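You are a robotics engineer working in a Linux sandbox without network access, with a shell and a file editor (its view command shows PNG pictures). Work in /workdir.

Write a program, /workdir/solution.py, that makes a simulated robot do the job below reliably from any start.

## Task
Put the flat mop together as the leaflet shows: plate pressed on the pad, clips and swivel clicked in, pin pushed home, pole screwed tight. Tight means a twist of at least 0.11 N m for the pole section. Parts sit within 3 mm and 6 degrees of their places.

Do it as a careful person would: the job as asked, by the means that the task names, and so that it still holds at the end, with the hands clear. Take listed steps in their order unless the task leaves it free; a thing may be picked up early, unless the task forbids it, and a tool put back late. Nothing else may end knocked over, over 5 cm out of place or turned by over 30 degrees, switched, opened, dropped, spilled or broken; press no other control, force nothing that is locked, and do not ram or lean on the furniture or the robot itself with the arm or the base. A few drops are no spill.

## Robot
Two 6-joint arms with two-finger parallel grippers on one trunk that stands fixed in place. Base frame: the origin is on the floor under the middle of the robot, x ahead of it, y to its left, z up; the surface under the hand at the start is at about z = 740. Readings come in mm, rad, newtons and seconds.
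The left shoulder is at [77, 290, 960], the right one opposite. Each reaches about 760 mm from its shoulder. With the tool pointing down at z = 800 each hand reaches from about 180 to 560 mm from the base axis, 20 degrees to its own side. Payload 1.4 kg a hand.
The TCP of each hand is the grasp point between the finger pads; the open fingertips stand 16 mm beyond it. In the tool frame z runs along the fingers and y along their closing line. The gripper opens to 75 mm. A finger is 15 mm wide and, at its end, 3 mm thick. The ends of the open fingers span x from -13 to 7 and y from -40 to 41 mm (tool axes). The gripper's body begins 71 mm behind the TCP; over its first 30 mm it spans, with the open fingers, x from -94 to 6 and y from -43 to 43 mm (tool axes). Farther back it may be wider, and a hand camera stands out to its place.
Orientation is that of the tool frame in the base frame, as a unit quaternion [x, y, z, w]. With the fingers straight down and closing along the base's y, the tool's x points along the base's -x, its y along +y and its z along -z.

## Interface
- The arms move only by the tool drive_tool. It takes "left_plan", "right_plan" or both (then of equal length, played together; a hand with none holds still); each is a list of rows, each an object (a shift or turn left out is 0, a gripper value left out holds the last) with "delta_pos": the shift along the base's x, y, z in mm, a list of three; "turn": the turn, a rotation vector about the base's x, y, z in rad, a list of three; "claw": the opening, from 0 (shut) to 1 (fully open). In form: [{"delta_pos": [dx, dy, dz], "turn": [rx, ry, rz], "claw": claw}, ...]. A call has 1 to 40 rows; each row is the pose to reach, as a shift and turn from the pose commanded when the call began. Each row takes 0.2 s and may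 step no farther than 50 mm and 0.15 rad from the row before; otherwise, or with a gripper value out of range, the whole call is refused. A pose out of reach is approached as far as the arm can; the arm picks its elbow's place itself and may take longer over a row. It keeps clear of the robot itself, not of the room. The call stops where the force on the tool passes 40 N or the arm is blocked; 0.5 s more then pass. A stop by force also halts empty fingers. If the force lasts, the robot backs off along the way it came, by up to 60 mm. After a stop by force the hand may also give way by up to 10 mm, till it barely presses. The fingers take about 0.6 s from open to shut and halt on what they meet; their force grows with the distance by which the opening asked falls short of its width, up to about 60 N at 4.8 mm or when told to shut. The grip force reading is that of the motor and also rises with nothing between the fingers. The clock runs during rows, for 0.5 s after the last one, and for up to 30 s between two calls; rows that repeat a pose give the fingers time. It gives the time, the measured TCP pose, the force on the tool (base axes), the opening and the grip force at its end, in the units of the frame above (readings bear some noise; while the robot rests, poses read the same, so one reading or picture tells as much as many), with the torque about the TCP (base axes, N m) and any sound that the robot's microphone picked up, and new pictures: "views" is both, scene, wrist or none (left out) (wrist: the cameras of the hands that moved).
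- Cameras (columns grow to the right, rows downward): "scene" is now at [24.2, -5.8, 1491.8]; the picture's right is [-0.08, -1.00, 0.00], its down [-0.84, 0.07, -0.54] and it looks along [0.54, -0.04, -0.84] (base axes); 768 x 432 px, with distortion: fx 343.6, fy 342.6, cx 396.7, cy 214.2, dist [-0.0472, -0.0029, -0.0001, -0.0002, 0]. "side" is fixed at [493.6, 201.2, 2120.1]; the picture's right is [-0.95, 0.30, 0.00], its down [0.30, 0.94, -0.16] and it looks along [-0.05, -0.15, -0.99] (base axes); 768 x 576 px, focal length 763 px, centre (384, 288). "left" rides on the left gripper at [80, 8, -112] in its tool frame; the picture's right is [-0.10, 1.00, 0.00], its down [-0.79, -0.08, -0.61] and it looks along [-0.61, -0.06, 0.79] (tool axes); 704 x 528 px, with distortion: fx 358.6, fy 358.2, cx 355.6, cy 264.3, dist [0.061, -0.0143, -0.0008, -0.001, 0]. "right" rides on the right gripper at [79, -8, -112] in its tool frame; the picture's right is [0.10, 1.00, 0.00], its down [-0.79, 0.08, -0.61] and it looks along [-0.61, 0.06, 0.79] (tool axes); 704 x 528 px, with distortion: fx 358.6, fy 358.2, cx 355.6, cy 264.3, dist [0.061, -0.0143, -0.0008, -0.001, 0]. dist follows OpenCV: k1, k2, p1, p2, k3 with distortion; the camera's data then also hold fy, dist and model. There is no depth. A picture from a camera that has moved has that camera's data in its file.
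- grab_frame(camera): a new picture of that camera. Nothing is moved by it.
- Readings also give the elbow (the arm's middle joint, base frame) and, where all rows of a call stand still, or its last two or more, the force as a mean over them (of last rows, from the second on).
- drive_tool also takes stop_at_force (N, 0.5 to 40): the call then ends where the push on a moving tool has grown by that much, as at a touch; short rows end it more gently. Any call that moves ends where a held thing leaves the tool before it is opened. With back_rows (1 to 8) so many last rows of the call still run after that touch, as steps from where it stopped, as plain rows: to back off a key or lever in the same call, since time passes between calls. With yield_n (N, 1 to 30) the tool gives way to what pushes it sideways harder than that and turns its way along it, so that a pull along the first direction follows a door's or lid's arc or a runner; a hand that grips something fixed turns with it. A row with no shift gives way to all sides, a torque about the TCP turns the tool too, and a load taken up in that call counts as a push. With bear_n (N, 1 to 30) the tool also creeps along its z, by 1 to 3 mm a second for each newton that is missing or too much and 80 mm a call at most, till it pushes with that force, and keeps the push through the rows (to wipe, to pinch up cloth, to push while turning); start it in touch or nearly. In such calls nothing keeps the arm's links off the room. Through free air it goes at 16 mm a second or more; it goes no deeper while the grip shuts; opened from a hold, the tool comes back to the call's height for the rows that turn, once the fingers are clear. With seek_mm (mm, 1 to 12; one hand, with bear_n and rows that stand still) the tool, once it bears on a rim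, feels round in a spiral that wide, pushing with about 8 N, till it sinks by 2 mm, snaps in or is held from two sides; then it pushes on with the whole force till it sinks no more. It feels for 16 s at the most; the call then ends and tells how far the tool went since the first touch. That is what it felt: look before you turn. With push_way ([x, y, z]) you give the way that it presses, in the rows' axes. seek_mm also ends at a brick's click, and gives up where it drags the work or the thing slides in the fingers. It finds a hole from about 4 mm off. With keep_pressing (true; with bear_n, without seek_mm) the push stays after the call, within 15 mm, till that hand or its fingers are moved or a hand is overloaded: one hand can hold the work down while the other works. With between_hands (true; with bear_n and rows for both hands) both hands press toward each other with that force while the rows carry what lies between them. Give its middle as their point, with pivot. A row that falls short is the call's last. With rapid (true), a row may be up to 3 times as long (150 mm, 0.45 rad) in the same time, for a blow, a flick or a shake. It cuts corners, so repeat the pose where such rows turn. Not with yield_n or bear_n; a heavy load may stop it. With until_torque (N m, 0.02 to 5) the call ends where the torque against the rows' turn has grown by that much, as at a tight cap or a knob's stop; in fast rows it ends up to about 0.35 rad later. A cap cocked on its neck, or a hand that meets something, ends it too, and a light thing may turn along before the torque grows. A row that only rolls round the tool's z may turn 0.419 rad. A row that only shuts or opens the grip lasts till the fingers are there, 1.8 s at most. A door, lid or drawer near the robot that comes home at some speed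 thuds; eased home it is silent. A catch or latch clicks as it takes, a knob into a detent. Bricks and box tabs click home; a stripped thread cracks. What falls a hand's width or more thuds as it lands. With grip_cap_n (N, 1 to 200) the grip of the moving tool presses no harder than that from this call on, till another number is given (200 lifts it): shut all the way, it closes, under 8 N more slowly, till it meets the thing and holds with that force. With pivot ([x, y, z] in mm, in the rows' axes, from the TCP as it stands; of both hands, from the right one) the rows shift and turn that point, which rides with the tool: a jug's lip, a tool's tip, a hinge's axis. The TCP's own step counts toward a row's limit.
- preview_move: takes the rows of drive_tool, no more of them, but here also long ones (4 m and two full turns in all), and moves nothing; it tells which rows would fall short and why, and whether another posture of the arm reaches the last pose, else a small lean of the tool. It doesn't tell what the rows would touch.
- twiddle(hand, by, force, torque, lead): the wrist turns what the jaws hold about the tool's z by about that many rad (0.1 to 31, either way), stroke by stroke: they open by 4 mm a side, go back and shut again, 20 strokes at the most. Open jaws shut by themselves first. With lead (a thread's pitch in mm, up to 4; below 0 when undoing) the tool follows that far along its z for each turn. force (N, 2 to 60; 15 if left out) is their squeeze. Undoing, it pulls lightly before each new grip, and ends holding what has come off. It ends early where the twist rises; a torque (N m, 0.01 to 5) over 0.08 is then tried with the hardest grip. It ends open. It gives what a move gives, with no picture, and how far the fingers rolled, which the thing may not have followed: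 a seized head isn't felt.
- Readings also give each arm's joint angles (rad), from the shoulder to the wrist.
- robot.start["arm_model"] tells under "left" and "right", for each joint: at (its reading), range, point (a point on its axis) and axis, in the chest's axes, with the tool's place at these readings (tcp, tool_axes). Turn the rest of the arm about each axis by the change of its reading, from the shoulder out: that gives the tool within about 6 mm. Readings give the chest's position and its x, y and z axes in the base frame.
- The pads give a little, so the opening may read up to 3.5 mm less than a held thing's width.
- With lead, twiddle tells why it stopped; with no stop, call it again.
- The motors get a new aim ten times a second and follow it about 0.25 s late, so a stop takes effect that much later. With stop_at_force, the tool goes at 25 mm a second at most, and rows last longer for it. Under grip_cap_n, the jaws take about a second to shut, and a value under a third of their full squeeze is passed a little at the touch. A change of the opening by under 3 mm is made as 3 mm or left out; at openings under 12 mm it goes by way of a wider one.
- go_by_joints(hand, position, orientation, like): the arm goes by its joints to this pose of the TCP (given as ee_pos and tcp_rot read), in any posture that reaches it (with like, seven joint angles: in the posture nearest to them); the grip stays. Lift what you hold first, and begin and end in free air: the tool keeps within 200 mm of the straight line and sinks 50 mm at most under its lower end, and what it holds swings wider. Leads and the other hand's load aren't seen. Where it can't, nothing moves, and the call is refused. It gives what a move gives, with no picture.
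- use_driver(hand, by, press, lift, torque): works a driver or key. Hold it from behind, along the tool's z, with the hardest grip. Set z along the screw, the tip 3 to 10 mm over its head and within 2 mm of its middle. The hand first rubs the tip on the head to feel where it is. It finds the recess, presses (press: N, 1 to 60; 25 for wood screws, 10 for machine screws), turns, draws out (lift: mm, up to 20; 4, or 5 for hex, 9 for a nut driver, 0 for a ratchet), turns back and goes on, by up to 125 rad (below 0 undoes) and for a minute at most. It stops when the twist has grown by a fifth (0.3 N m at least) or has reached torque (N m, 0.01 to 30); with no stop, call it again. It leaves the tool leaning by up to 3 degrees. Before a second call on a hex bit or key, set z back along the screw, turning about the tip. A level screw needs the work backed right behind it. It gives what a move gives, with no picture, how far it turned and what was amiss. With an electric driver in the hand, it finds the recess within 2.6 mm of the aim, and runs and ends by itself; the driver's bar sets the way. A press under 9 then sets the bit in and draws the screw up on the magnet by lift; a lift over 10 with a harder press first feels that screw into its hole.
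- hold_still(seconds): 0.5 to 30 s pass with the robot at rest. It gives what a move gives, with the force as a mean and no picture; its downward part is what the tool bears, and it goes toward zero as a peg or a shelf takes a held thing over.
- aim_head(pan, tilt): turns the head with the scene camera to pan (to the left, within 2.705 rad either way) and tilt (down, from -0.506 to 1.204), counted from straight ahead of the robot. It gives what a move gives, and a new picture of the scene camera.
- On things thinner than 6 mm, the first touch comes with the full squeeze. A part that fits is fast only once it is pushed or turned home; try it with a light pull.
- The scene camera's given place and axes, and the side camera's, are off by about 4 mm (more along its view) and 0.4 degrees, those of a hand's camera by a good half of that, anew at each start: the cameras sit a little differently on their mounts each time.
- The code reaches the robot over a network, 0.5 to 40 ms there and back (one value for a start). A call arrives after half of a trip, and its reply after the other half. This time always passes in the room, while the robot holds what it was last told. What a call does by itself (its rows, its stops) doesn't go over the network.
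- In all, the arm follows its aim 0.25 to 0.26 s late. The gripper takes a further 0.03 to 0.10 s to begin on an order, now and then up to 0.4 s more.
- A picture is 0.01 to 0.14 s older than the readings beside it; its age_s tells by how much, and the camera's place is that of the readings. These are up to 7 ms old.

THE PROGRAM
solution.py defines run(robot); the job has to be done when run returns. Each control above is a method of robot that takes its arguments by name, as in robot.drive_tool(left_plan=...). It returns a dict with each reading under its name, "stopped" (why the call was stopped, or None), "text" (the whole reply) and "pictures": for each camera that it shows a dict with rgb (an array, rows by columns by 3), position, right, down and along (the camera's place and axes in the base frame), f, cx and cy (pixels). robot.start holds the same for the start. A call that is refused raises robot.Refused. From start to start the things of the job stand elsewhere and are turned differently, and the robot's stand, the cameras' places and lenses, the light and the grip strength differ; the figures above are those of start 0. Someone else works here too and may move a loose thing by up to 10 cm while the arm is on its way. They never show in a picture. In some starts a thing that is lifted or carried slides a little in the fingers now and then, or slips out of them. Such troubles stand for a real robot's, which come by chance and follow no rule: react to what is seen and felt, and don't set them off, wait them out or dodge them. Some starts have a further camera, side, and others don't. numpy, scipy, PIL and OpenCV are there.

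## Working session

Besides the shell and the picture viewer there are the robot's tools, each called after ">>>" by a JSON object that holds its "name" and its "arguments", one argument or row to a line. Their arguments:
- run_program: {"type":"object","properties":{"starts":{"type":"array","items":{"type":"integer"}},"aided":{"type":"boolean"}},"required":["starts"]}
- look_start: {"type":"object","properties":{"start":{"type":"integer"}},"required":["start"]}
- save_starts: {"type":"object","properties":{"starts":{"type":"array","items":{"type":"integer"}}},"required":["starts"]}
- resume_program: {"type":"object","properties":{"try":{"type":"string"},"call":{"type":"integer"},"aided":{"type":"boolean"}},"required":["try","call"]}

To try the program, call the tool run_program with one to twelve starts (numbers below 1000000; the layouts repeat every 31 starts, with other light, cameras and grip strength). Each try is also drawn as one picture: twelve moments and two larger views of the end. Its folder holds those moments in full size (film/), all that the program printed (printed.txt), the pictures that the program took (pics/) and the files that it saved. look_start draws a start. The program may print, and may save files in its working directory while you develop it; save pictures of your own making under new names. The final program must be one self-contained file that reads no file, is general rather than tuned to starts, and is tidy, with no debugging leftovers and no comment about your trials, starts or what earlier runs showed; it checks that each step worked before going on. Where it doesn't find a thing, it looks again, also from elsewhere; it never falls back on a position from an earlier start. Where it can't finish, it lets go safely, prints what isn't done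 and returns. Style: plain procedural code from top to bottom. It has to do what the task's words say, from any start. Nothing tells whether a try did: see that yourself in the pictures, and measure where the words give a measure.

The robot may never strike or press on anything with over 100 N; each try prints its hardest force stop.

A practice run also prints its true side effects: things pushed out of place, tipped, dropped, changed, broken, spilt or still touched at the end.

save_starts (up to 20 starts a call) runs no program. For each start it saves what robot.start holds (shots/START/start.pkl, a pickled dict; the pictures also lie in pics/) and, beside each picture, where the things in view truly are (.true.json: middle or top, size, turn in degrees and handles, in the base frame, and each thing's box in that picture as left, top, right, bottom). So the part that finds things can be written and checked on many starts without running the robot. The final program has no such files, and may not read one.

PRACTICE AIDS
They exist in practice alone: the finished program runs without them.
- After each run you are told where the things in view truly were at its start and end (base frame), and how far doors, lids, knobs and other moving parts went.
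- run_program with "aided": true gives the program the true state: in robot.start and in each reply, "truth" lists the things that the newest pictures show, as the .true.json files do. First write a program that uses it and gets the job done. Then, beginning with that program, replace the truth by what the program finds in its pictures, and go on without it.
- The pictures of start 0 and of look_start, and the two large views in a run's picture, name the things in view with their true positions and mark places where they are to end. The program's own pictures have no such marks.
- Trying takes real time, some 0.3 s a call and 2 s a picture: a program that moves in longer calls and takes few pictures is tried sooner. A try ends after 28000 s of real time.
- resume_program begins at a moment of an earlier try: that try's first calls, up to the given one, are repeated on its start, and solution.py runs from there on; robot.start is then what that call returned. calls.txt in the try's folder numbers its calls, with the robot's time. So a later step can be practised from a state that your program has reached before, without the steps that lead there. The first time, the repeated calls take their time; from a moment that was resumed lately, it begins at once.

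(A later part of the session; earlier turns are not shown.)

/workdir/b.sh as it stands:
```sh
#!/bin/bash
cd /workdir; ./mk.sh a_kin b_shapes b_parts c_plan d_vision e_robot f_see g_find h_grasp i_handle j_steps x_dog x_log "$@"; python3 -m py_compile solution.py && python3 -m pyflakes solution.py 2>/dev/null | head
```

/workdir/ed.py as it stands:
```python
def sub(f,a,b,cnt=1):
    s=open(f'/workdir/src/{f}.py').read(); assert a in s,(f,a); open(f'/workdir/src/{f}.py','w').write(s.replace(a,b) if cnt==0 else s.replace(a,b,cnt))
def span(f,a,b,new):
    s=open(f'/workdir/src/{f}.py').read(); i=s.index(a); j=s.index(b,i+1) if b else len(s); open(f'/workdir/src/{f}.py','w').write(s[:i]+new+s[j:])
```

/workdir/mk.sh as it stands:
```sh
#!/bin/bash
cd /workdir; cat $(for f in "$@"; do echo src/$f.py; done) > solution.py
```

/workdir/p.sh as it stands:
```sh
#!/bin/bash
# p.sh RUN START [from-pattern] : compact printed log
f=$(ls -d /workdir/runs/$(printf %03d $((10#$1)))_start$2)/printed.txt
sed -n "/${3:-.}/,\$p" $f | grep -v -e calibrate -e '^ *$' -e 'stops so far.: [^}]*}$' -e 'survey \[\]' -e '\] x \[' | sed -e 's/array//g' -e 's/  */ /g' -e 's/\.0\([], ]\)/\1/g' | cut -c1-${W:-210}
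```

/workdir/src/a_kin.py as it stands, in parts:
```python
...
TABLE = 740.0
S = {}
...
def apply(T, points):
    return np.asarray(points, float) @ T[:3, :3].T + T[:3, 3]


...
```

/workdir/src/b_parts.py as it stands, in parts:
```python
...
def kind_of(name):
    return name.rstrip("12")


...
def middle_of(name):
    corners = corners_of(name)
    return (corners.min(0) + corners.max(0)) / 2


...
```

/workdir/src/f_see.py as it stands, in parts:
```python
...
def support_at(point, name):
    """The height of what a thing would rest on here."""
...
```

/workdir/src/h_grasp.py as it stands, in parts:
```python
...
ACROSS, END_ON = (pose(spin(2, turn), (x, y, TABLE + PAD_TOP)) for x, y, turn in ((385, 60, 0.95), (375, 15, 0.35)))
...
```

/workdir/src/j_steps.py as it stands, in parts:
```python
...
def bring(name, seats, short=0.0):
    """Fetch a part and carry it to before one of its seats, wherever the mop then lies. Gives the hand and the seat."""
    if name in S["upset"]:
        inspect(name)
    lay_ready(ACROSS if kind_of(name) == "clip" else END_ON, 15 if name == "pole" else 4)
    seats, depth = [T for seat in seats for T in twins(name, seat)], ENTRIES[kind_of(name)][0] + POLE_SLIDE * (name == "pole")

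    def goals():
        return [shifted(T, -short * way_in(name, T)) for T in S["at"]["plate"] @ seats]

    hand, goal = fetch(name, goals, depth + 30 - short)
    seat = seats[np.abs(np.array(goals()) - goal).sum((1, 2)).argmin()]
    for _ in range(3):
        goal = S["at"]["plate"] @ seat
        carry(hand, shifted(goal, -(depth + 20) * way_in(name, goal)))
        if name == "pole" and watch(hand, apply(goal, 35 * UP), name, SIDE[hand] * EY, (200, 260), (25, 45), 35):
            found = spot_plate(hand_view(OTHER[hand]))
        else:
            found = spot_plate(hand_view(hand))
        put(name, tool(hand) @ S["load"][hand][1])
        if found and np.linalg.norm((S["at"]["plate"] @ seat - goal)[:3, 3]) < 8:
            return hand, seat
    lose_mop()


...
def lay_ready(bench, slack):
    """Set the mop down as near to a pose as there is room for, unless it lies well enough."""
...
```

```bash
cd /workdir && cat > e1.py <<'EOF'
from ed import *
sub('j_steps', '''    lay_ready(ACROSS if kind_of(name) == "clip" else END_ON, 15 if name == "pole" else 4)
    seats,''', '''    if name == "pole" or support_at(apply(S["at"][name], middle_of(name)), name) == TABLE:
        lay_ready(ACROSS if kind_of(name) == "clip" else END_ON, 15 if name == "pole" else 4)
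    seats,''')
EOF
PYTHONPATH=. python3 e1.py && ./b.sh m1 && grep -n "def holder_of" -A3 src/*.py
```

```text
src/e_robot.py:41:def holder_of(name):
src/e_robot.py-42-    return next((hand for hand in HANDS if S["load"][hand] and S["load"][hand][0] == name), None)
src/e_robot.py-43-
src/e_robot.py-44-
```

>>> {"name": "run_program", "arguments": {
  "starts": [14,15,16,17,18,19,20,21,22,23,24,25],
  "aided": true
}}

```text
start 14: the program ran to its end; ended at 850 s after 531 calls; force stops 0; side effects: none; picture: runs/043_start14/film.png
truly, at the start (base frame, mm): mop pad middle [419.0, -19.0, 744.0], turned -98.0 degrees; mop plate middle [266.0, -88.0, 752.0], turned -88.0 degrees; pole socket middle [303.0, -349.0, 782.0], turned 145.0 degrees; hinge pin middle [541.0, -473.0, 748.0], turned 7.0 degrees; end clip middle [184.0, -76.0, 751.0], turned 3.0 degrees; end clip middle [339.0, 324.0, 751.0], turned 165.0 degrees; swivel fork middle [256.0, 138.0, 753.0], turned 60.0 degrees; pole section middle [389.0, -356.0, 885.0], turned -110.0 degrees; mop parts holder middle [403.0, -318.0, 758.0], turned -110.0 degrees; mop leaflet middle [662.0, -23.0, 873.0], turned -79.0 degrees
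truly, at the end (base frame, mm): mop pad middle [368.0, -53.0, 744.0], turned -128.0 degrees; mop plate middle [367.0, -53.0, 761.0], turned -128.0 degrees; pole socket middle [303.0, -349.0, 782.0], turned 145.0 degrees; hinge pin middle [541.0, -473.0, 748.0], turned 7.0 degrees; end clip middle [184.0, -76.0, 751.0], turned 3.0 degrees; end clip middle [339.0, 324.0, 751.0], turned 165.0 degrees; swivel fork middle [256.0, 138.0, 753.0], turned 60.0 degrees; pole section middle [389.0, -356.0, 885.0], turned -110.0 degrees
                                                                                                                                                                                                                                                                                                                                                                                                                                                                                                                                                                                                                                                                                                                                                                                                                                                                                                                                                                                                                                                                                                                                                                                                                                                                                                                                                                                                                                                                                                                                                                                                                                                                                                                                                                                                                                                                                                                                         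                                                                                                                                                                                                                                                                                                                                                                                                                                                                                                                                                                                                              
real time 835 cpu 97 calls 532 pictures 212

start 15: the program ran to its end; ended at 1500 s after 911 calls; force stops 0; side effects: none; picture: runs/043_start15/film.png
truly, at the start (base frame, mm): mop pad middle [476.0, -134.0, 744.0], turned -94.0 degrees; mop plate middle [326.0, -98.0, 752.0], turned -91.0 degrees; pole socket middle [545.0, -496.0, 782.0], turned 48.0 degrees; hinge pin middle [316.0, -485.0, 748.0], turned -168.0 degrees; end clip middle [367.0, 319.0, 751.0], turned 57.0 degrees; end clip middle [630.0, 106.0, 751.0], turned -68.0 degrees; swivel fork middle [387.0, 184.0, 753.0], turned 71.0 degrees; pole section middle [477.0, -453.0, 885.0], turned -89.0 degrees; mop parts holder middle [476.0, -413.0, 758.0], turned -89.0 degrees; mop leaflet middle [733.0, -174.0, 873.0], turned -78.0 degrees
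truly, at the end (base frame, mm): mop pad middle [396.0, 40.0, 744.0], turned -163.0 degrees; mop plate middle [397.0, 39.0, 761.0], turned -163.0 degrees; pole socket middle [397.0, 39.0, 819.0], turned 16.0 degrees; hinge pin middle [399.0, 31.0, 791.0], turned -116.0 degrees; end clip middle [267.0, 0.0, 764.0], turned 17.0 degrees; end clip middle [526.0, 78.0, 764.0], turned -163.0 degrees; swivel fork middle [397.0, 39.0, 778.0], turned 16.0 degrees; pole section middle [397.0, 39.0, 968.0], turned 79.0 degrees
                                                                                                                                                                                                                                                                                                                                                                                                                                                                                                                                                                                                                                                                                                                                                                                                                                                                                                                                                                                                                                                                                                                                                                                                                                                                                                                                                                                                                                                                                                                                                                                                                                                                                                                                                                                                                                                                                                                                                   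                                                                                                                                                                                                                                                                                                                                                                                                                                                                                                                                                                                                  
real time 1850 cpu 108 calls 912 pictures 216

start 16: the program ran to its end; ended at 1275 s after 839 calls; force stops 0; side effects: none; picture: runs/043_start16/film.png
truly, at the start (base frame, mm): mop pad middle [516.0, 50.0, 744.0], turned 91.0 degrees; mop plate middle [373.0, 33.0, 752.0], turned -85.0 degrees; pole socket middle [602.0, -177.0, 782.0], turned 37.0 degrees; hinge pin middle [519.0, -392.0, 748.0], turned -94.0 degrees; end clip middle [568.0, 335.0, 751.0], turned -132.0 degrees; end clip middle [470.0, 317.0, 751.0], turned 2.0 degrees; swivel fork middle [462.0, 447.0, 753.0], turned -76.0 degrees; pole section middle [494.0, -304.0, 885.0], turned -75.0 degrees; mop parts holder middle [483.0, -265.0, 758.0], turned -75.0 degrees
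truly, at the end (base frame, mm): mop pad middle [435.0, 17.0, 744.0], turned 18.0 degrees; mop plate middle [435.0, 18.0, 761.0], turned -162.0 degrees; pole socket middle [435.0, 18.0, 819.0], turned 16.0 degrees; hinge pin middle [437.0, 9.0, 791.0], turned 17.0 degrees; end clip middle [306.0, -24.0, 764.0], turned -162.0 degrees; end clip middle [563.0, 60.0, 764.0], turned -162.0 degrees; swivel fork middle [435.0, 18.0, 778.0], turned -162.0 degrees; pole section middle [435.0, 17.0, 968.0], turned 40.0 degrees
                                                                                                                                                                                                                                                                                                                                                                                                                                                                                                                                                                                                                                                                                                                                                                                                                                                                                                                                                                                                                                                                                                                                                                                                                                                                                                                                                                                                                                                                                                                                                                                                                                                                                                                                                                                                                                                                                                                                                  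                                                                                                                                                                                                                                                                                                                                                                                                                                                                                                                                                                                                    
real time 1618 cpu 63 calls 840 pictures 186

start 17: the program ran to its end; ended at 1068 s after 709 calls; force stops 0; side effects: none; picture: runs/043_start17/film.png
truly, at the start (base frame, mm): mop pad middle [538.0, -150.0, 744.0], turned 78.0 degrees; mop plate middle [340.0, -124.0, 752.0], turned -90.0 degrees; pole socket middle [568.0, -244.0, 791.0], turned -28.0 degrees; hinge pin middle [403.0, -373.0, 748.0], turned 170.0 degrees; end clip middle [509.0, 234.0, 751.0], turned 158.0 degrees; end clip middle [408.0, 92.0, 751.0], turned -18.0 degrees; swivel fork middle [489.0, 124.0, 753.0], turned 41.0 degrees; pole section middle [591.0, -480.0, 885.0], turned -116.0 degrees; mop parts holder middle [608.0, -444.0, 758.0], turned -116.0 degrees; mop leaflet middle [760.0, -46.0, 873.0], turned -94.0 degrees
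truly, at the end (base frame, mm): mop pad middle [430.0, -33.0, 744.0], turned 17.0 degrees; mop plate middle [431.0, -33.0, 761.0], turned -163.0 degrees; pole socket middle [432.0, -33.0, 819.0], turned 14.0 degrees; hinge pin middle [434.0, -42.0, 791.0], turned 15.0 degrees; end clip middle [302.0, -72.0, 764.0], turned 17.0 degrees; end clip middle [561.0, 5.0, 764.0], turned 16.0 degrees; swivel fork middle [431.0, -33.0, 778.0], turned 17.0 degrees; pole section middle [432.0, -33.0, 968.0], turned -12.0 degrees
                                                                                                                                                                                                                                                                                                                                                                                                                                                                                                                                                                                                                                                                                                                                                                                                                                                                                                                                                                                                                                                                                                                                                                                                                                                                                                                                                                                                                                                                                                                                                                                                                                                                                                                                                                                                                                                                                                                                                 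                                                                                                                                                                                                                                                                                                                                                                                                                                                                                                                                                                                                     
real time 1366 cpu 57 calls 710 pictures 160

start 18: the program ran to its end; ended at 782 s after 376 calls; force stops 0; side effects: none; picture: runs/043_start18/film.png
truly, at the start (base frame, mm): mop pad middle [447.0, -55.0, 744.0], turned -91.0 degrees; mop plate middle [259.0, 154.0, 752.0], turned 81.0 degrees; pole socket middle [233.0, -343.0, 782.0], turned 51.0 degrees; hinge pin middle [199.0, -183.0, 748.0], turned -161.0 degrees; end clip middle [389.0, 372.0, 751.0], turned -46.0 degrees; end clip middle [556.0, 155.0, 751.0], turned -11.0 degrees; swivel fork middle [394.0, 174.0, 753.0], turned 82.0 degrees; pole section middle [498.0, -380.0, 885.0], turned -118.0 degrees; mop parts holder middle [517.0, -345.0, 758.0], turned -118.0 degrees
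truly, at the end (base frame, mm): mop pad middle [390.0, 12.0, 744.0], turned -159.0 degrees; mop plate middle [389.0, 12.0, 761.0], turned 20.0 degrees; pole socket middle [389.0, 11.0, 819.0], turned 20.0 degrees; hinge pin middle [199.0, -183.0, 748.0], turned -161.0 degrees; end clip middle [263.0, -35.0, 764.0], turned -159.0 degrees; end clip middle [516.0, 59.0, 764.0], turned 21.0 degrees; swivel fork middle [389.0, 12.0, 778.0], turned 20.0 degrees; pole section middle [498.0, -380.0, 885.0], turned -118.0 degrees
                                                                                                                                                                                                                                                                                                                                                                                                                                                                                                                                                                                                                                                                                                                                                                                                                                                                                                                                                                                                                                                                                                                                                                                                                                                                                                                                                                                                                                                                                                                                                                                                                                                                                                                                                                                                                                                                                                                                             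                                                                                                                                                                                                                                                                                                                                                                                                                                                                                                                                                                                                          
real time 852 cpu 50 calls 377 pictures 130

start 19: the program ran to its end; ended at 1099 s after 717 calls; force stops 0; side effects: none; picture: runs/043_start19/film.png
truly, at the start (base frame, mm): mop pad middle [418.0, 35.0, 744.0], turned -91.0 degrees; mop plate middle [283.0, -30.0, 752.0], turned -93.0 degrees; pole socket middle [439.0, 29.0, 791.0], turned 177.0 degrees; hinge pin middle [320.0, -246.0, 748.0], turned 111.0 degrees; end clip middle [534.0, 0.0, 751.0], turned -82.0 degrees; end clip middle [263.0, 431.0, 751.0], turned -130.0 degrees; swivel fork middle [423.0, 343.0, 753.0], turned -13.0 degrees; pole section middle [489.0, -354.0, 885.0], turned -108.0 degrees; mop parts holder middle [501.0, -317.0, 758.0], turned -108.0 degrees
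truly, at the end (base frame, mm): mop pad middle [399.0, 12.0, 744.0], turned -158.0 degrees; mop plate middle [398.0, 12.0, 761.0], turned -158.0 degrees; pole socket middle [398.0, 11.0, 819.0], turned -159.0 degrees; hinge pin middle [402.0, 3.0, 791.0], turned 22.0 degrees; end clip middle [274.0, -40.0, 764.0], turned -157.0 degrees; end clip middle [523.0, 63.0, 764.0], turned -158.0 degrees; swivel fork middle [398.0, 12.0, 778.0], turned -158.0 degrees; pole section middle [398.0, 12.0, 968.0], turned 15.0 degrees
                                                                                                                                                                                                                                                                                                                                                                                                                                                                                                                                                                                                                                                                                                                                                                                                                                                                                                                                                                                                                                                                                                                                                                                                                                                                                                                                                                                                                                                                                                                                                                                                                                                                                                                                                                                                                                                                                                                                              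                                                                                                                                                                                                                                                                                                                                                                                                                                                                                                                                                                                                        
real time 1362 cpu 53 calls 718 pictures 164

start 20: the program ran to its end; ended at 582 s after 318 calls; force stops 0; side effects: none; picture: runs/043_start20/film.png
truly, at the start (base frame, mm): mop pad middle [489.0, -146.0, 744.0], turned -84.0 degrees; mop plate middle [340.0, -106.0, 752.0], turned -91.0 degrees; pole socket middle [443.0, -493.0, 782.0], turned 28.0 degrees; hinge pin middle [409.0, -426.0, 748.0], turned -151.0 degrees; end clip middle [523.0, 94.0, 751.0], turned 154.0 degrees; end clip middle [698.0, 159.0, 751.0], turned 89.0 degrees; swivel fork middle [593.0, 102.0, 753.0], turned -17.0 degrees; pole section middle [603.0, -469.0, 885.0], turned -76.0 degrees
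truly, at the end (base frame, mm): mop pad middle [435.0, -68.0, 744.0], turned -159.0 degrees; mop plate middle [435.0, -69.0, 761.0], turned -159.0 degrees; pole socket middle [443.0, -493.0, 782.0], turned 28.0 degrees; hinge pin middle [409.0, -426.0, 748.0], turned -151.0 degrees; end clip middle [561.0, -21.0, 764.0], turned -159.0 degrees; end clip middle [309.0, -118.0, 764.0], turned 21.0 degrees; swivel fork middle [593.0, 102.0, 753.0], turned -17.0 degrees; pole section middle [603.0, -469.0, 885.0], turned -76.0 degrees
                                                                                                                                                                                                                                                                                                                                                                                                                                                                                                                                                                                                                                                                                                                                                                                                                                                                                                                                                                                                                                                                                                                                                                                                                                                                                                                                                                                                                                                                                                                                                                                                                                                                                                                                                                                                                                                                                                                                    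                                                                                                                                                                                                                                                                                                                                                                                                                                                                                                                                                                                                                    
real time 619 cpu 27 calls 319 pictures 95

start 21: the program ran to its end; ended at 1138 s after 758 calls; force stops 0; side effects: none; picture: runs/043_start21/film.png
truly, at the start (base frame, mm): mop pad middle [478.0, -74.0, 744.0], turned -91.0 degrees; mop plate middle [324.0, 5.0, 752.0], turned -87.0 degrees; pole socket middle [397.0, -360.0, 782.0], turned -36.0 degrees; hinge pin middle [313.0, -362.0, 748.0], turned -118.0 degrees; end clip middle [449.0, 140.0, 751.0], turned 103.0 degrees; end clip middle [304.0, 349.0, 751.0], turned -71.0 degrees; swivel fork middle [553.0, 162.0, 753.0], turned -157.0 degrees; pole section middle [525.0, -404.0, 885.0], turned -76.0 degrees; mop parts holder middle [515.0, -365.0, 758.0], turned -76.0 degrees; mop leaflet middle [732.0, -14.0, 873.0], turned -98.0 degrees
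truly, at the end (base frame, mm): mop pad middle [411.0, -36.0, 744.0], turned -160.0 degrees; mop plate middle [411.0, -35.0, 761.0], turned -160.0 degrees; pole socket middle [411.0, -35.0, 819.0], turned 17.0 degrees; hinge pin middle [414.0, -43.0, 791.0], turned 19.0 degrees; end clip middle [284.0, -80.0, 764.0], turned 19.0 degrees; end clip middle [538.0, 11.0, 764.0], turned -161.0 degrees; swivel fork middle [411.0, -35.0, 778.0], turned -160.0 degrees; pole section middle [411.0, -35.0, 968.0], turned 21.0 degrees
                                                                                                                                                                                                                                                                                                                                                                                                                                                                                                                                                                                                                                                                                                                                                                                                                                                                                                                                                                                                                                                                                                                                                                                                                                                                                                                                                                                                                                                                                                                                                                                                                                                                                                                                                                                                                                                                                                                                           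                                                                                                                                                                                                                                                                                                                                                                                                                                                                                                                                                                                                           
real time 1426 cpu 60 calls 759 pictures 177

start 22: the program ran to its end; ended at 1116 s after 752 calls; force stops 0; side effects: none; picture: runs/043_start22/film.png
truly, at the start (base frame, mm): mop pad middle [586.0, -11.0, 744.0], turned -91.0 degrees; mop plate middle [412.0, -39.0, 752.0], turned -83.0 degrees; pole socket middle [422.0, -359.0, 782.0], turned -117.0 degrees; hinge pin middle [379.0, -284.0, 748.0], turned 172.0 degrees; end clip middle [388.0, 227.0, 751.0], turned -32.0 degrees; end clip middle [481.0, 342.0, 751.0], turned -177.0 degrees; swivel fork middle [517.0, 254.0, 753.0], turned 36.0 degrees; pole section middle [661.0, -393.0, 885.0], turned -111.0 degrees
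truly, at the end (base frame, mm): mop pad middle [474.0, 3.0, 744.0], turned -164.0 degrees; mop plate middle [474.0, 5.0, 761.0], turned -164.0 degrees; pole socket middle [474.0, 5.0, 819.0], turned 14.0 degrees; hinge pin middle [476.0, -4.0, 791.0], turned 16.0 degrees; end clip middle [344.0, -33.0, 764.0], turned -164.0 degrees; end clip middle [603.0, 43.0, 764.0], turned -164.0 degrees; swivel fork middle [474.0, 5.0, 778.0], turned 16.0 degrees; pole section middle [474.0, 5.0, 968.0], turned -18.0 degrees
                                                                                                                                                                                                                                                                                                                                                                                                                                                                                                                                                                                                                                                                                                                                                                                                                                                                                                                                                                                                                                                                                                                                                                                                                                                                                                                                                                                                                                                                                                                                                                                                                                                                                                                                                                                                                                                                                                                                                     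                                                                                                                                                                                                                                                                                                                                                                                                                                                                                                                                                                                                 
real time 1437 cpu 55 calls 753 pictures 158

start 23: the program ran to its end; ended at 186 s after 97 calls; force stops 0; side effects: none; picture: runs/043_start23/film.png
truly, at the start (base frame, mm): mop pad middle [415.0, 20.0, 744.0], turned -90.0 degrees; mop plate middle [219.0, 121.0, 752.0], turned -86.0 degrees; pole socket middle [512.0, -67.0, 782.0], turned -19.0 degrees; hinge pin middle [254.0, -94.0, 748.0], turned 39.0 degrees; end clip middle [300.0, 336.0, 751.0], turned 55.0 degrees; end clip middle [352.0, 238.0, 751.0], turned 121.0 degrees; swivel fork middle [393.0, 343.0, 753.0], turned 27.0 degrees; pole section middle [412.0, -296.0, 885.0], turned -63.0 degrees; mop parts holder middle [394.0, -260.0, 758.0], turned -63.0 degrees
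truly, at the end (base frame, mm): mop pad middle [415.0, 20.0, 744.0], turned -90.0 degrees; mop plate middle [219.0, 121.0, 752.0], turned -86.0 degrees; pole socket middle [512.0, -67.0, 782.0], turned -19.0 degrees; hinge pin middle [254.0, -94.0, 748.0], turned 39.0 degrees; end clip middle [300.0, 336.0, 751.0], turned 55.0 degrees; end clip middle [352.0, 238.0, 751.0], turned 121.0 degrees; swivel fork middle [393.0, 343.0, 753.0], turned 27.0 degrees; pole section middle [412.0, -296.0, 885.0], turned -63.0 degrees
                                                                                                                                                                                                                                                                                                                                                                                                                                                                                                                                                                                                                                                                                                                                                                                                                                                                                                                                                                                                                                                                                                                                                                                                                                                                                                                                                                                                                                                                                                                                                                                                                                                                                                                                                                                                                                                                                                                                             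                                                                                                                                                                                                                                                                                                                                                                                                                                                                                                                                                                                                            
real time 169 cpu 18 calls 98 pictures 35

start 24: the program ran to its end; ended at 1096 s after 728 calls; force stops 0; side effects: none; picture: runs/043_start24/film.png
truly, at the start (base frame, mm): mop pad middle [486.0, 38.0, 744.0], turned 73.0 degrees; mop plate middle [295.0, -40.0, 752.0], turned 92.0 degrees; pole socket middle [521.0, 57.0, 791.0], turned -27.0 degrees; hinge pin middle [352.0, -261.0, 748.0], turned 157.0 degrees; end clip middle [434.0, 292.0, 751.0], turned 158.0 degrees; end clip middle [308.0, 422.0, 751.0], turned -17.0 degrees; swivel fork middle [584.0, 307.0, 753.0], turned 133.0 degrees; pole section middle [482.0, -313.0, 885.0], turned -94.0 degrees; mop parts holder middle [485.0, -273.0, 758.0], turned -94.0 degrees
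truly, at the end (base frame, mm): mop pad middle [389.0, 11.0, 744.0], turned 16.0 degrees; mop plate middle [388.0, 10.0, 761.0], turned -164.0 degrees; pole socket middle [389.0, 10.0, 819.0], turned -165.0 degrees; hinge pin middle [391.0, 1.0, 791.0], turned 15.0 degrees; end clip middle [259.0, -27.0, 764.0], turned 16.0 degrees; end clip middle [518.0, 48.0, 764.0], turned -164.0 degrees; swivel fork middle [388.0, 10.0, 778.0], turned 16.0 degrees; pole section middle [389.0, 10.0, 968.0], turned -11.0 degrees
                                                                                                                                                                                                                                                                                                                                                                                                                                                                                                                                                                                                                                                                                                                                                                                                                                                                                                                                                                                                                                                                                                                                                                                                                                                                                                                                                                                                                                                                                                                                                                                                                                                                                                                                                                                                                                                                                                                                                   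                                                                                                                                                                                                                                                                                                                                                                                                                                                                                                                                                                                                   
real time 1405 cpu 57 calls 729 pictures 162

start 25: the program ran to its end; ended at 408 s after 238 calls; force stops 0; side effects: none; picture: runs/043_start25/film.png
truly, at the start (base frame, mm): mop pad middle [534.0, 64.0, 744.0], turned -85.0 degrees; mop plate middle [359.0, 179.0, 752.0], turned -87.0 degrees; pole socket middle [462.0, -283.0, 782.0], turned -159.0 degrees; hinge pin middle [461.0, -210.0, 748.0], turned 117.0 degrees; end clip middle [555.0, 290.0, 751.0], turned -91.0 degrees; end clip middle [462.0, 348.0, 751.0], turned 35.0 degrees; swivel fork middle [677.0, 419.0, 753.0], turned 175.0 degrees; pole section middle [569.0, -315.0, 885.0], turned -78.0 degrees; mop parts holder middle [561.0, -276.0, 758.0], turned -78.0 degrees
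truly, at the end (base frame, mm): mop pad middle [425.0, 17.0, 744.0], turned -160.0 degrees; mop plate middle [424.0, 16.0, 761.0], turned -160.0 degrees; pole socket middle [462.0, -283.0, 782.0], turned -159.0 degrees; hinge pin middle [461.0, -210.0, 748.0], turned 117.0 degrees; end clip middle [297.0, -30.0, 764.0], turned -160.0 degrees; end clip middle [551.0, 63.0, 764.0], turned 20.0 degrees; swivel fork middle [677.0, 419.0, 753.0], turned 175.0 degrees; pole section middle [569.0, -315.0, 885.0], turned -78.0 degrees
                                                                                                                                                                                                                                                                                                                                                                                                                                                                                                                                                                                                                                                                                                                                                                                                                                                                                                                                                                                                                                                                                                                                                                                                                                                                                                                                                                                                                                                                                                                                                                                                                                                                                                                                                                                                                                                                                                                                       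                                                                                                                                                                                                                                                                                                                                                                                                                                                                                                                                                                                                                 
real time 430 cpu 20 calls 239 pictures 81
```

```bash
cd /workdir; for s in 14 18 20 23 25 15; do echo "== $s"; W=130 ./p.sh 43 $s | grep "TROUBLE\|Not done\|put together" | head -11; done
```

```text
== 14
[136 t=231] TROUBLE no good grasp on the clip
[202 t=338] TROUBLE no good grasp on the clip
[224 t=374] TROUBLE the clip can't be taken as it lies
[282 t=472] TROUBLE no good grasp on the clip
[346 t=575] TROUBLE no good grasp on the clip
[404 t=653] TROUBLE no good grasp on the clip
[476 t=772] TROUBLE no good grasp on the clip
[526 t=840] TROUBLE no good grasp on the clip
Not done: first clip clicked in, second clip clicked in, fork clicked in, socket set in the fork, pin pushed home, pole stood in t
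== 18
[266 t=522] TROUBLE the pin can't be taken as it lies
[281 t=559] TROUBLE the pin can't be taken as it lies
[296 t=596] TROUBLE the pin can't be taken as it lies
[311 t=630] TROUBLE the pin can't be taken as it lies
[326 t=665] TROUBLE the pin can't be taken as it lies
[341 t=699] TROUBLE the pin can't be taken as it lies
[356 t=737] TROUBLE the pin can't be taken as it lies
[371 t=772] TROUBLE the pin can't be taken as it lies
Not done: pin pushed home, pole stood in the socket, pole screwed tight
== 20
[236 t=389] TROUBLE the fork can't be taken as it lies
[247 t=414] TROUBLE the fork can't be taken as it lies
[258 t=440] TROUBLE the fork can't be taken as it lies
[269 t=465] TROUBLE the fork can't be taken as it lies
[280 t=492] TROUBLE the fork can't be taken as it lies
[291 t=518] TROUBLE the fork can't be taken as it lies
[302 t=546] TROUBLE the fork can't be taken as it lies
[313 t=572] TROUBLE the fork can't be taken as it lies
Not done: fork clicked in, socket set in the fork, pin pushed home, pole stood in the socket, pole screwed tight
== 23
[22 t=54] TROUBLE the plate can't be taken as it lies
[32 t=72] TROUBLE the plate can't be taken as it lies
[42 t=90] TROUBLE the plate can't be taken as it lies
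[52 t=107] TROUBLE the plate can't be taken as it lies
[62 t=125] TROUBLE the plate can't be taken as it lies
[72 t=142] TROUBLE the plate can't be taken as it lies
[82 t=160] TROUBLE the plate can't be taken as it lies
[92 t=177] TROUBLE the plate can't be taken as it lies
Not done: plate pressed on the pad, first clip clicked in, second clip clicked in, fork clicked in, socket set in the fork, pin pu
== 25
[163 t=268] TROUBLE the fork can't be taken as it lies
[173 t=286] TROUBLE the fork can't be taken as it lies
[183 t=305] TROUBLE the fork can't be taken as it lies
[193 t=324] TROUBLE the fork can't be taken as it lies
[203 t=342] TROUBLE the fork can't be taken as it lies
[213 t=361] TROUBLE the fork can't be taken as it lies
[223 t=379] TROUBLE the fork can't be taken as it lies
[233 t=398] TROUBLE the fork can't be taken as it lies
Not done: fork clicked in, socket set in the fork, pin pushed home, pole stood in the socket, pole screwed tight
== 15
[314 t=541] TROUBLE no clear way for the right arm
[374 t=684] TROUBLE stopped in row 17 (right hand): the held thing left the tool; the commanded pose is now the measured one
[515 t=933] TROUBLE the pole doesn't sit well in the fingers
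[561 t=1056] TROUBLE the pole doesn't sit well in the fingers
The mop is put together.
```

```bash
cd /workdir && cat src/c_plan.py
```

```text
# ---------------------------------------------------------------- clearance and routes

SHELF = block((-90, -430, 795), (160, 430, 862))
FIXTURES = [SHELF, block((-40, -40, 860), (40, 40, 1500)), block((900, -900, 0), (1100, 900, 2000))]
CRUISE, POLE_SLIDE = 812.0, 50.0


def hand_balls(hand, opening):
    """Balls (x, y, z, radius) that cover a gripper, in the tool frame. The first 40 are its fingers."""
    rows = ((13.7, 1.6, (-3, 1, 5)), (6, 2.2, (-10, -3, 4.4)), (-4, 3.2, (-17, -10, -3, 3.4)), (-17, 5.5, (-23, -15, -7, 1)),
            (-35, 9, (-31, -17, -2.5)), (-54, 12.5, (-41, -23, -6)))
    balls = [(x, s * (opening / 2 + r), z, r) for s in (-1, 1) for z, r, xs in rows for x in xs]
    wide = max(47, opening / 2 + 25)
    balls += [(x, y * (wide - 14), z, 19) for x in (-80, -56, -32, -8) for y in (-1, -0.33, 0.33, 1) for z in (-78, -90)]
    balls += [(x, s * (wide - 4), -68, 7) for x in (-90, 2) for s in (-1, 1)]
    balls += [(-44, 0, z, 38) for z in (-115, -140, -166)]
    balls += [(87, 8 * SIDE[hand], -120, 28)] + [(x, 6 * SIDE[hand], -128, 14) for x in (58, 34, 10)]
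    return np.array(balls, float)


def load_balls(name, grip):
    """Balls that cover a held part, in the tool frame; the pole may slide down till its cap meets the fingers."""
    points = form_of(name)["core"]
    points = points[np.unique(np.round(points / 10), axis=0, return_index=True)[1]]
    radius = {"pole": 14, "socket": 9}.get(name, 2)
    if name == "pole":
        points = samples((0, 0, 6 - np.clip(220 - apply(inv(grip), 7 * UP)[2], 0, POLE_SLIDE)), (0, 0, 260), 12)
    elif name == "plate":
        points = np.array([(x, y, 2) for x in np.linspace(-173, 173, 15) for y in np.linspace(-56, 56, 5)])
        if "pad" in S["seat"]:
            points = np.vstack([points[::2] * (0.95, 0.85, 1), apply(S["seat"]["pad"], points)])
    return np.column_stack([apply(grip, points), np.full(len(points), radius)])


def arm_balls(hand, q, local):
    """The balls of a gripper and of its arm's links for an array of joint readings."""
    c = calibration(hand)
    shoulder, elbow, pitch, wrist, T, root, motor = chain(hand, q + joint_error(q, c))
    links = [motor, (motor + pitch) / 2, (pitch + wrist) / 2] + [pitch + (root - pitch) * k for k in np.linspace(0, 1, 7)]
    links += [elbow + (shoulder - elbow) * k for k in np.linspace(0, 1, 7)]
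    centres = np.concatenate([local[:, :3] @ T[:, :3, :3].transpose(0, 2, 1) + T[:, None, :3, 3], np.stack(links, 1)], 1)
    return apply(base_error(hand, c), centres), np.r_[local[:, 3], 42, 42, 44, 50, [36] * 5, 42, 52, [36] * 5, 45]


def obstacles(skip=()):
    found = [(s["planes"], s["points"]) for s in FIXTURES]
    for name, T in S["at"].items():
        if name not in skip and not ("plate" in skip and name in S["seat"]):
            for s in form_of(name)["solids"]:
                N = s["planes"][:, :3] @ T[:3, :3].T
                found.append((np.column_stack([N, s["planes"][:, 3] - N @ T[:3, 3]]), apply(T, s["points"])))
    return found


def gaps(centres, radii, things, near=45.0):
    """The least distance between each set of balls and some convex things, up to `near`."""
    least = np.full(len(centres), near)
    low, high = (centres - radii[:, None]).min(1) - near, (centres + radii[:, None]).max(1) + near
    for planes, points in things:
        close = np.flatnonzero((low < points.max(0)).all(1) & (high > points.min(0)).all(1))
        if len(close):
            d = (centres[close].astype(np.float32) @ planes[:, :3].T.astype(np.float32) + planes[:, 3].astype(np.float32)).max(2)
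            least[close] = np.minimum(least[close], (d - radii).min(1))
    return least


def ball_gaps(a, radii_a, b, radii_b):
    d2 = (a * a).sum(-1)[..., None] + (b * b).sum(-1)[..., None, :] - 2 * a @ np.swapaxes(b, -1, -2)
    return (np.sqrt(np.maximum(d2, 0)) - radii_a[:, None] - radii_b).min((-1, -2))


def arm_gaps(hand, centres, radii, theirs):
    """How much room to spare an arm's balls have to the other arm in one posture."""
    other, least = OTHER[hand], np.full(len(centres), 200.0)
    balls, their_radii = arm_balls(other, theirs[None], hand_balls(other, S["opening"][other])[np.r_[0:40:3, 40:83]])
    close = np.flatnonzero(ball_gaps(centres[:, 76:83], radii[76:83], balls[0], their_radii) < 330)
    least[close] = ball_gaps(centres[close], radii, balls[0], their_radii) - 34
    return least


def clearance(hand, q, opening, load=None, skip=(), floor=TABLE, alone=False):
    """How far an arm and its load stay from everything else, for an array of joint readings."""
    q = np.atleast_2d(q)
    local = hand_balls(hand, opening)
    count = len(local)
    if load is not None:
        local, skip = np.vstack([local, load_balls(*load)]), (*skip, load[0])
    centres, radii = arm_balls(hand, q, local)
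    least = np.minimum(gaps(centres[:, :-5], radii[:-5], obstacles(skip)), (centres[..., 2] - radii).min(1) - floor)
    T = chain(hand, q)[4]
    unbent = local[:count, :3] @ T[:, :3, :3].transpose(0, 2, 1) + T[:, None, :3, 3]
    least = np.minimum(least, gaps(unbent, radii[:count] + 10, [(SHELF["planes"], SHELF["points"])]))
    column = arm_base(hand) + calibration(hand)[:3] - np.outer((0, 40, 80), UP)
    own = np.concatenate([centres[:, -5:], np.broadcast_to(column, (len(q), 3, 3))], 1)
    least = np.minimum(least, ball_gaps(centres[:, :len(local)], radii[:len(local)], own, np.r_[radii[-5:], 45, 45, 45]))
    return least if alone else np.minimum(least, arm_gaps(hand, centres, radii, S["q"][OTHER[hand]]))


def between(a, b, step=0.03):
    return np.linspace(a, b, max(2, math.ceil(np.abs((b - a) * (1, 1, 1, 0.7, 0.6, 0.5)).max() / step) + 1))


def straight(hand, A, B, step=8.0):
    """The joint readings along a straight line of the tool, or None."""
    d = twist(B, A)
    n = math.ceil(max(1, np.linalg.norm(d[:3]) / step, np.linalg.norm(d[3:]) / 0.05))
    q, ok = joints_for(hand, np.array([nudged(A, d * k / n) for k in range(n + 1)]), 0.0)
    return q if ok.all() and np.abs(np.diff(q, axis=0)).max() < 0.3 else None


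def link(hand, a, b):
    """From one posture to another; a hand with a load keeps to a straight line if it can."""
    q = between(a, b)
    if S["load"][hand] and len(q) > 2:
        T = tool_at(hand, q)
        line, ok = joints_for(hand, pose(T[:, :3, :3], np.linspace(T[0, :3, 3], T[-1, :3, 3], len(q))), 0.0)
        if ok[1:-1].all() and np.abs(np.diff(line, axis=0)).max() < 0.12:
            return np.vstack([a, line[1:-1], b])
    return q


def detour(hand, a, b, spread):
    """A random posture round the way from a to b; with a load, one at about the height of its ends."""
    rng, share = S["rng"], S["rng"].random()
    q = np.clip(a + (b - a) * share + rng.normal(0, 0.25 + 0.6 * spread, (40, 6)), Q_LOW + 0.1, Q_HIGH - 0.1)
    q[:, 2] = np.maximum(q[:, 2], 0.6)
    if not S["load"][hand]:
        return q[0]
    A, B = tool_at(hand, np.array([a, b]))[:, :3, 3]
    shifts = np.column_stack([rng.normal(0, 50 + 120 * spread, (40, 2)), rng.uniform(0, 30 + 200 * spread, 40)])
    near, ok = joints_for(hand, pose(tool_at(hand, q)[:, :3, :3], A + (B - A) * share + shifts), 0.08)
    return near[ok.argmax()] if ok.any() else q[0]


def connect(hand, a, b, free, tries):
    """Corner postures of a free way from a to b (two trees grown toward each other), or None."""
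    if free(link(hand, a, b)).all():
        return [a, b]
    trees = [([a], [-1]), ([b], [-1])]
    for attempt in range(tries):
        goal, arrived = detour(hand, a, b, attempt / tries), False
        for nodes, parents in trees[::1 if attempt % 2 else -1]:
            nearest = int(np.linalg.norm(np.array(nodes) - goal, axis=1).argmin())
            way = link(hand, nodes[nearest], goal)
            count = int(np.cumprod(free(way)).sum())
            arrived = count == len(way)
            if count < 2 or (count < 5 and not arrived):
                arrived = False
                break
            goal = way[count - 1 if arrived else count - 3]
            nodes.append(goal)
            parents.append(nearest)
        if arrived:
            halves = []
            for nodes, parents in trees:
                branch = [len(nodes) - 1]
                for _ in nodes:
                    if parents[branch[-1]] >= 0:
                        branch.append(parents[branch[-1]])
                halves.append([nodes[k] for k in branch])
            corners, kept, at = halves[0][::-1] + halves[1][1:], [a], 0
            for _ in corners:
                if at < len(corners) - 1:
                    at = next(k for k in range(len(corners) - 1, at, -1)
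                              if k == at + 1 or free(link(hand, corners[at], corners[k])).all())
                    kept.append(corners[at])
            if all(free(link(hand, p, r)).all() for p, r in zip(kept, kept[1:])):
                return kept
    return None


def table_margin(points):
    """How far inside the table's outline these points lie."""
    T, half = S["table"]
    return (half - np.abs(apply(inv(T), points)[..., :2])).min(-1)


def route(hand, goal, opening):
    """Joint readings along a clear way to a posture: up, across and down again. A load stays low and over the table."""
    start, load = S["q"][hand], S["load"][hand]

    def room(q, floor=TABLE):
        return clearance(hand, q, opening, load, floor=floor)

    def rise(q, height):
        T, least = tool_at(hand, q), min(6.0, room(q)[0]) - 1.5
        local = np.vstack([hand_balls(hand, opening)] + ([load_balls(*load)] if load else []))
        missing = height - (apply(T, local[:, :3])[:, 2] - local[:, 3]).min()
        for way in (UP, -T[:3, 2], unit(UP + 0.5 * EX), unit(UP - 0.5 * T[:3, 2] * (1, 1, 0))):
            up = straight(hand, T, shifted(T, way * max(missing, 0) / max(way[2], 0.5)))
            if up is not None and room(up).min() > least:
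                return up
        return q[None]

    direct = link(hand, start, goal)
    if np.linalg.norm(tool_at(hand, direct)[:, :3, 3] - tool_at(hand, goal)[:3, 3], axis=1).max() < 90:
        gap = room(direct)
        if gap.min() > min(10.0, gap[0] - 1, gap[-1] - 1):
            return direct
    ways = [(CRUISE + 14, 22, 100, 40), (CRUISE + 14, 10, 60, 120), (CRUISE + 70, 10, 40, 120), (TABLE, 10, 0, 150), (TABLE, 6, -500, 250)]
    if load:
        ways = [(height, 15, 100, tries) for tries in (0, 40) for height in (TABLE + 45, CRUISE + 5, CRUISE + 40)] + ways[1:]
    for height, margin, inside, tries in ways:
        up, down, floor = rise(start, height), rise(goal, height)[::-1], max(TABLE, min(height, CRUISE + 14) - 26)
        ends = np.array([up[-1], down[0]])
        spare, tips = room(ends, floor), tool_at(hand, ends)[:, :3, 3]

        def free(q):
            from_ends = np.linalg.norm(q[:, None] - ends, axis=2)
            wrist, T = chain(hand, q)[3] - arm_base(hand), tool_at(hand, q)
            ahead = wrist[:, 0] * np.cos(q[:, 0]) - SIDE[hand] * wrist[:, 1] * np.sin(q[:, 0])
            ok = (room(q, floor) > np.minimum(margin, (np.minimum(spare, margin) - 1 + 25 * from_ends).min(1))) & (ahead > 70) & (wrist[:, 2] < 420)
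            if load and inside > -500:
                ok &= (table_margin(T[:, :3, 3]) > min(inside, table_margin(tips).min() - 10)) & (T[:, 2, 3] < tips[:, 2].max() + 170 - inside)
            return ok

        corners = connect(hand, ends[0], ends[1], free, tries) if spare.min() > -3 or floor == TABLE else None
        if corners:
            note('route', height, margin, inside, len(corners)) if load else None
            return np.vstack([up] + [link(hand, p, r) for p, r in zip(corners, corners[1:])] + [down])
    raise Trouble(f"no clear way for the {hand} arm")
```

```bash
cd /workdir && W=200 ./p.sh 43 14 | grep -v "route\|adrift\|afresh" | awk -F'[[ ]' '$2>=60 && $2<140' | head -40; echo; W=200 ./p.sh 43 20 | awk -F'[[ ]' '$2>=215 && $2<250' | head -12;  W=200 ./p.sh 43 25 | awk -F'[[ ]' '$2>=150 && $2<175' | head; W=200 ./p.sh 43 18 | awk -F'[[ ]' '$2>=255 && $2<283' | head;  W=200 ./p.sh 43 23 | head -24
```

```text
[66 t=123] load plate 0.76 134 [ 0.45 1.06 -0.94 -0.29 0.44 0.33]
[71 t=132] pad 3 0.72 0.01 2 [-3.57 -0.28 33.26 -0.52 0.21 0.31] <pad [418, -19, 777] -99 1> <plate [418, -20, 794] -99 1>
[71 t=132] hangs 0.56 224 [ 0.72 -0.73 0.15 0.41 0.2 0.11]
[72 t=136] bench [370. -40. 749.] 54.4309905374282 4.586534788746669
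[74 t=138] load plate 0.85 151 [-0.11 -0.04 0.19 -0.05 -0.05 0.02]
[75 t=142] set down plate [0.1 0.44 0.5 0.13 0.07 0.12]
[84 t=153] fringe 2 0.57 248 [ 0.69 -0.31 -9.03 0. -0. 0.15] <pad [368, -53, 744] -128 0> <plate [367, -53, 761] -128 0>
[84 t=153] STEP first clip clicked in
[88 t=158] spot clip1 (0.54, 57, 0.38, ([ 0.26, -1.1 , -0.32, 0.03, -0.08, 2.29]))
[88 t=158] plan clip1 right final 62 tilts [ 9.92 10. ] [ 291.57 -148.75 752.7 ]
[90 t=165] spot clip1 (0.33, 27, 9, ([ 6.46, 0.27, 0.42, 0.03, 0.07, -2.32]))
[93 t=167] spot clip1 (0.64, 48, 0.6, ([-0.52, -0.86, 0.96, -0.04, 0.07, 0.03]))
[93 t=167] plan clip1 right final 62 tilts [ 9.99 10. ] [ 291.57 -148.75 752.7 ]
[95 t=170] spot clip1 (0.33, 28, 9, ([ 2.12, 0.1 , 0.13, 0.03, 0.02, -2.11]))
[98 t=173] spot clip1 None
[100 t=176] spot clip1 None
[102 t=183] spot clip1 (0.56, 59, 0.48, ([0.67, 0.76, 0.46, 0.08, 0.06, 0.75]))
[102 t=183] plan clip1 right final 62 tilts [10.05 10. ] [ 291.57 -148.75 752.7 ]
[104 t=189] spot clip1 (0.33, 28, 9, ([-1.18, -0.03, -0.07, 0.04, -0.01, -2.89]))
[107 t=191] spot clip1 (0.63, 48, 0.28, ([-1. , -0.25, -0.79, -0.09, -0.06, 0.12]))
[107 t=191] plan clip1 right final 62 tilts [10. 10.] [ 291.57 -148.75 752.7 ]
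[109 t=194] spot clip1 (0.33, 28, 9, ([ 2.69, 0.13, 0.16, 0.04, 0.03, -2.99]))
[112 t=197] spot clip1 None
[114 t=199] spot clip1 (0.72, 57, 0.49, ([-0.11, 0.45, 1.44, 0.02, -0.14, -0.22]))
[114 t=199] plan clip1 right final 62 tilts [ 9.86 10. ] [ 291.57 -148.75 752.7 ]
[116 t=201] spot clip1 (0.33, 28, 9, ([ 1.73, 0.09, 0.1 , 0.04, 0.02, -2.68]))
[119 t=204] spot clip1 None
[121 t=208] spot clip1 (0.7, 59, 0.66, ([-1.11, -0.21, -1.01, 0.03, 0.02, 0.44]))
[121 t=208] plan clip1 right final 62 tilts [ 9.87 10. ] [ 291.57 -148.75 752.7 ]
[123 t=213] spot clip1 (0.33, 28, 9, ([ 5.76, 0.29, 0.37, 0.04, 0.06, -2.99]))
[126 t=215] spot clip1 None
[128 t=219] spot clip1 (0.78, 65, 0.65, ([ 2.17, 0.44, 0.7 , -0. , 0.13, -0.73]))
[128 t=219] plan clip1 right final 62 tilts [10. 10.] [ 291.57 -148.75 752.7 ]
[130 t=224] spot clip1 (0.33, 28, 9, ([-1.06, -0.03, -0.06, 0.03, -0.01, -2.33]))
[133 t=227] spot clip1 (0.69, 58, 0.66, ([ 0.45, -0.48, -0.7 , -0.06, -0.02, -0.65]))
[133 t=227] plan clip1 right final 62 tilts [ 9.99 10. ] [ 291.57 -148.75 752.7 ]
[135 t=230] spot clip1 (0.33, 27, 9, ([-0.44, -0.01, -0.03, 0.02, -0. , -1.71]))
[136 t=231] TROUBLE no good grasp on the clip

[216 t=345] plan plate right final 40.6 tilts [10. 10.] [435. -65. 749.]
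[222 t=363] at grasp [ 0.74 0.3 0.41 0.35 -0.1 0.01]
[225 t=366] load plate 0.81 135 [-0.05 0.17 -0.4 0.08 0.01 -0.09]
[225 t=366] bench [435. -65. 749.] 20.05352282957881 5.005971776993489
[225 t=366] route 785 15 100 2
[227 t=369] load plate 0.9 151 [-0.01 -0.04 0.12 -0.1 0.06 0.02]
[228 t=373] set down plate [-0.65 -0.26 -0.36 0.08 0.17 -0.06]
[236 t=389] spot fork (0.75, 83, 0.77, ([ 5.92, 1.25, -0.28, 0.06, -0.08, -1.01]))
[236 t=389] TROUBLE the fork can't be taken as it lies
[242 t=398] look round {'leaflet': 0.89, 'holder': 0.56, 'pole': 0.58, 'socket': 0.62, 'pin': 0.7, 'fork': 0.77} set()
[242 t=398] STEP fork clicked in
[247 t=414] spot fork (0.96, 107, 0.84, ([-0.32, -1.5 , -0.25, 0.03, -0.01, 0.1 ]))
[150 t=250] at grasp [-0.66 -0.69 1.36 -0.08 -0.09 -0.27]
[153 t=253] load plate 0.76 199 [-0.3 -0.37 0.31 0.09 -0.17 0.03]
[153 t=253] bench [420. 15. 749.] 20.05352282957881 2.1506039507581804
[155 t=255] load plate 0.68 178 [-0.04 0.17 0.05 -0.2 0.02 -0.14]
[156 t=259] set down plate [-0.58 0.16 0.13 -0.04 0.01 0.11]
[163 t=268] spot fork (0.84, 92, 0.87, ([ 2.93, 0.86, -0.77, 0.52, 0.04, -0.48]))
[163 t=268] TROUBLE the fork can't be taken as it lies
[169 t=277] look round {'leaflet': 0.92, 'holder': 0.62, 'pole': 0.63, 'socket': 0.71, 'pin': 0.66, 'fork': 0.78} set()
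[169 t=277] STEP fork clicked in
[173 t=286] spot fork (0.77, 101, 0.81, ([ 0.27, -0.55, 1.56, -0.49, -0.36, -0.19]))
[261 t=509] in seat socket 2 0.72 111 [-1.37 -1.54 -0.38 -0.87 0.53 -0.1 ] <plate [389, 12, 761] 20 0> <socket [389, 11, 819] 20 0>
[261 t=509] STEP pin pushed home
[266 t=522] spot pin (0.91, 60, 0.67, ([-0.59, -2.42, -1.51, -0.14, 0.09, 0.45]))
[266 t=522] TROUBLE the pin can't be taken as it lies
[272 t=532] look round {'leaflet': 0.93, 'holder': 0.65, 'pole': 0.63, 'pin': 0.66} set()
[276 t=545] in seat socket 2 0.76 101 [ 0.72 1.38 -0.77 1.12 -0.79 -0.51] <plate [389, 12, 761] 20 0> <socket [389, 11, 819] 20 0>
[276 t=545] STEP pin pushed home
[281 t=559] spot pin (0.9, 59, 0.61, ([ 0.87, 0.75, 0.53, 0.03, -0.16, -0.38]))
[281 t=559] TROUBLE the pin can't be taken as it lies
[2 t=6] STEP things found
[4 t=7] survey {'leaflet': 0.94, 'plate': 0.77, 'pad': 0.82, 'holder': 0.6, 'pole': 0.64, 'socket': 0.67, 'pin': 0.58, 'fork': 0.8, 'clip1': 0.85, 'clip2': 0.8}
[17 t=40] STEP plate pressed on the pad
[20 t=52] spot pad (0.99, 234, 9, ([ 1.17, -0.01, 1.06, 0.12, -0. , -0.84]))
[22 t=54] TROUBLE the plate can't be taken as it lies
[28 t=63] look round {'leaflet': 0.94, 'plate': 0.77, 'pad': 0.8, 'holder': 0.55, 'pole': 0.64, 'socket': 0.68, 'pin': 0.57, 'fork': 0.79, 'clip1': 0.84, 'clip2': 0.79} set()
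[28 t=63] STEP plate pressed on the pad
[30 t=70] spot pad (0.98, 222, 9, ([-0.31, 1.01, -1.23, 0.05, 0.2 , 0.12]))
[32 t=72] TROUBLE the plate can't be taken as it lies
[38 t=81] look round {'leaflet': 0.93, 'plate': 0.76, 'pad': 0.8, 'holder': 0.57, 'pole': 0.65, 'socket': 0.69, 'pin': 0.59, 'fork': 0.79, 'clip1': 0.83, 'clip2': 0.81} set()
[38 t=81] STEP plate pressed on the pad
[40 t=87] spot pad (0.98, 262, 9, ([-0.72, -1.44, -0.11, -0.19, -0.22, -0.01]))
[42 t=90] TROUBLE the plate can't be taken as it lies
[48 t=98] look round {'leaflet': 0.93, 'plate': 0.77, 'pad': 0.8, 'holder': 0.55, 'pole': 0.65, 'socket': 0.7, 'pin': 0.59, 'fork': 0.79, 'clip1': 0.84, 'clip2': 0.78} set()
[48 t=98] STEP plate pressed on the pad
[50 t=104] spot pad (0.99, 197, 9, ([ 0.93, 0.12, 0.78, -0.05, -0.05, 0.05]))
[52 t=107] TROUBLE the plate can't be taken as it lies
[58 t=116] look round {'leaflet': 0.93, 'plate': 0.77, 'pad': 0.8, 'holder': 0.57, 'pole': 0.65, 'socket': 0.69, 'pin': 0.59, 'fork': 0.78, 'clip1': 0.82, 'clip2': 0.79} set()
[58 t=116] STEP plate pressed on the pad
[60 t=122] spot pad (0.99, 251, 9, ([-0.98, -1.19, -0.71, -0.08, 0.03, 0.16]))
[62 t=125] TROUBLE the plate can't be taken as it lies
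[68 t=133] look round {'leaflet': 0.94, 'plate': 0.77, 'pad': 0.83, 'holder': 0.59, 'pole': 0.64, 'socket': 0.68, 'pin': 0.59, 'fork': 0.81, 'clip1': 0.85, 'clip2': 0.8} set()
[68 t=133] STEP plate pressed on the pad
[70 t=139] spot pad (0.99, 257, 9, ([-0.5 , 0.47, -0.27, -0. , 0.23, -0.03]))
```

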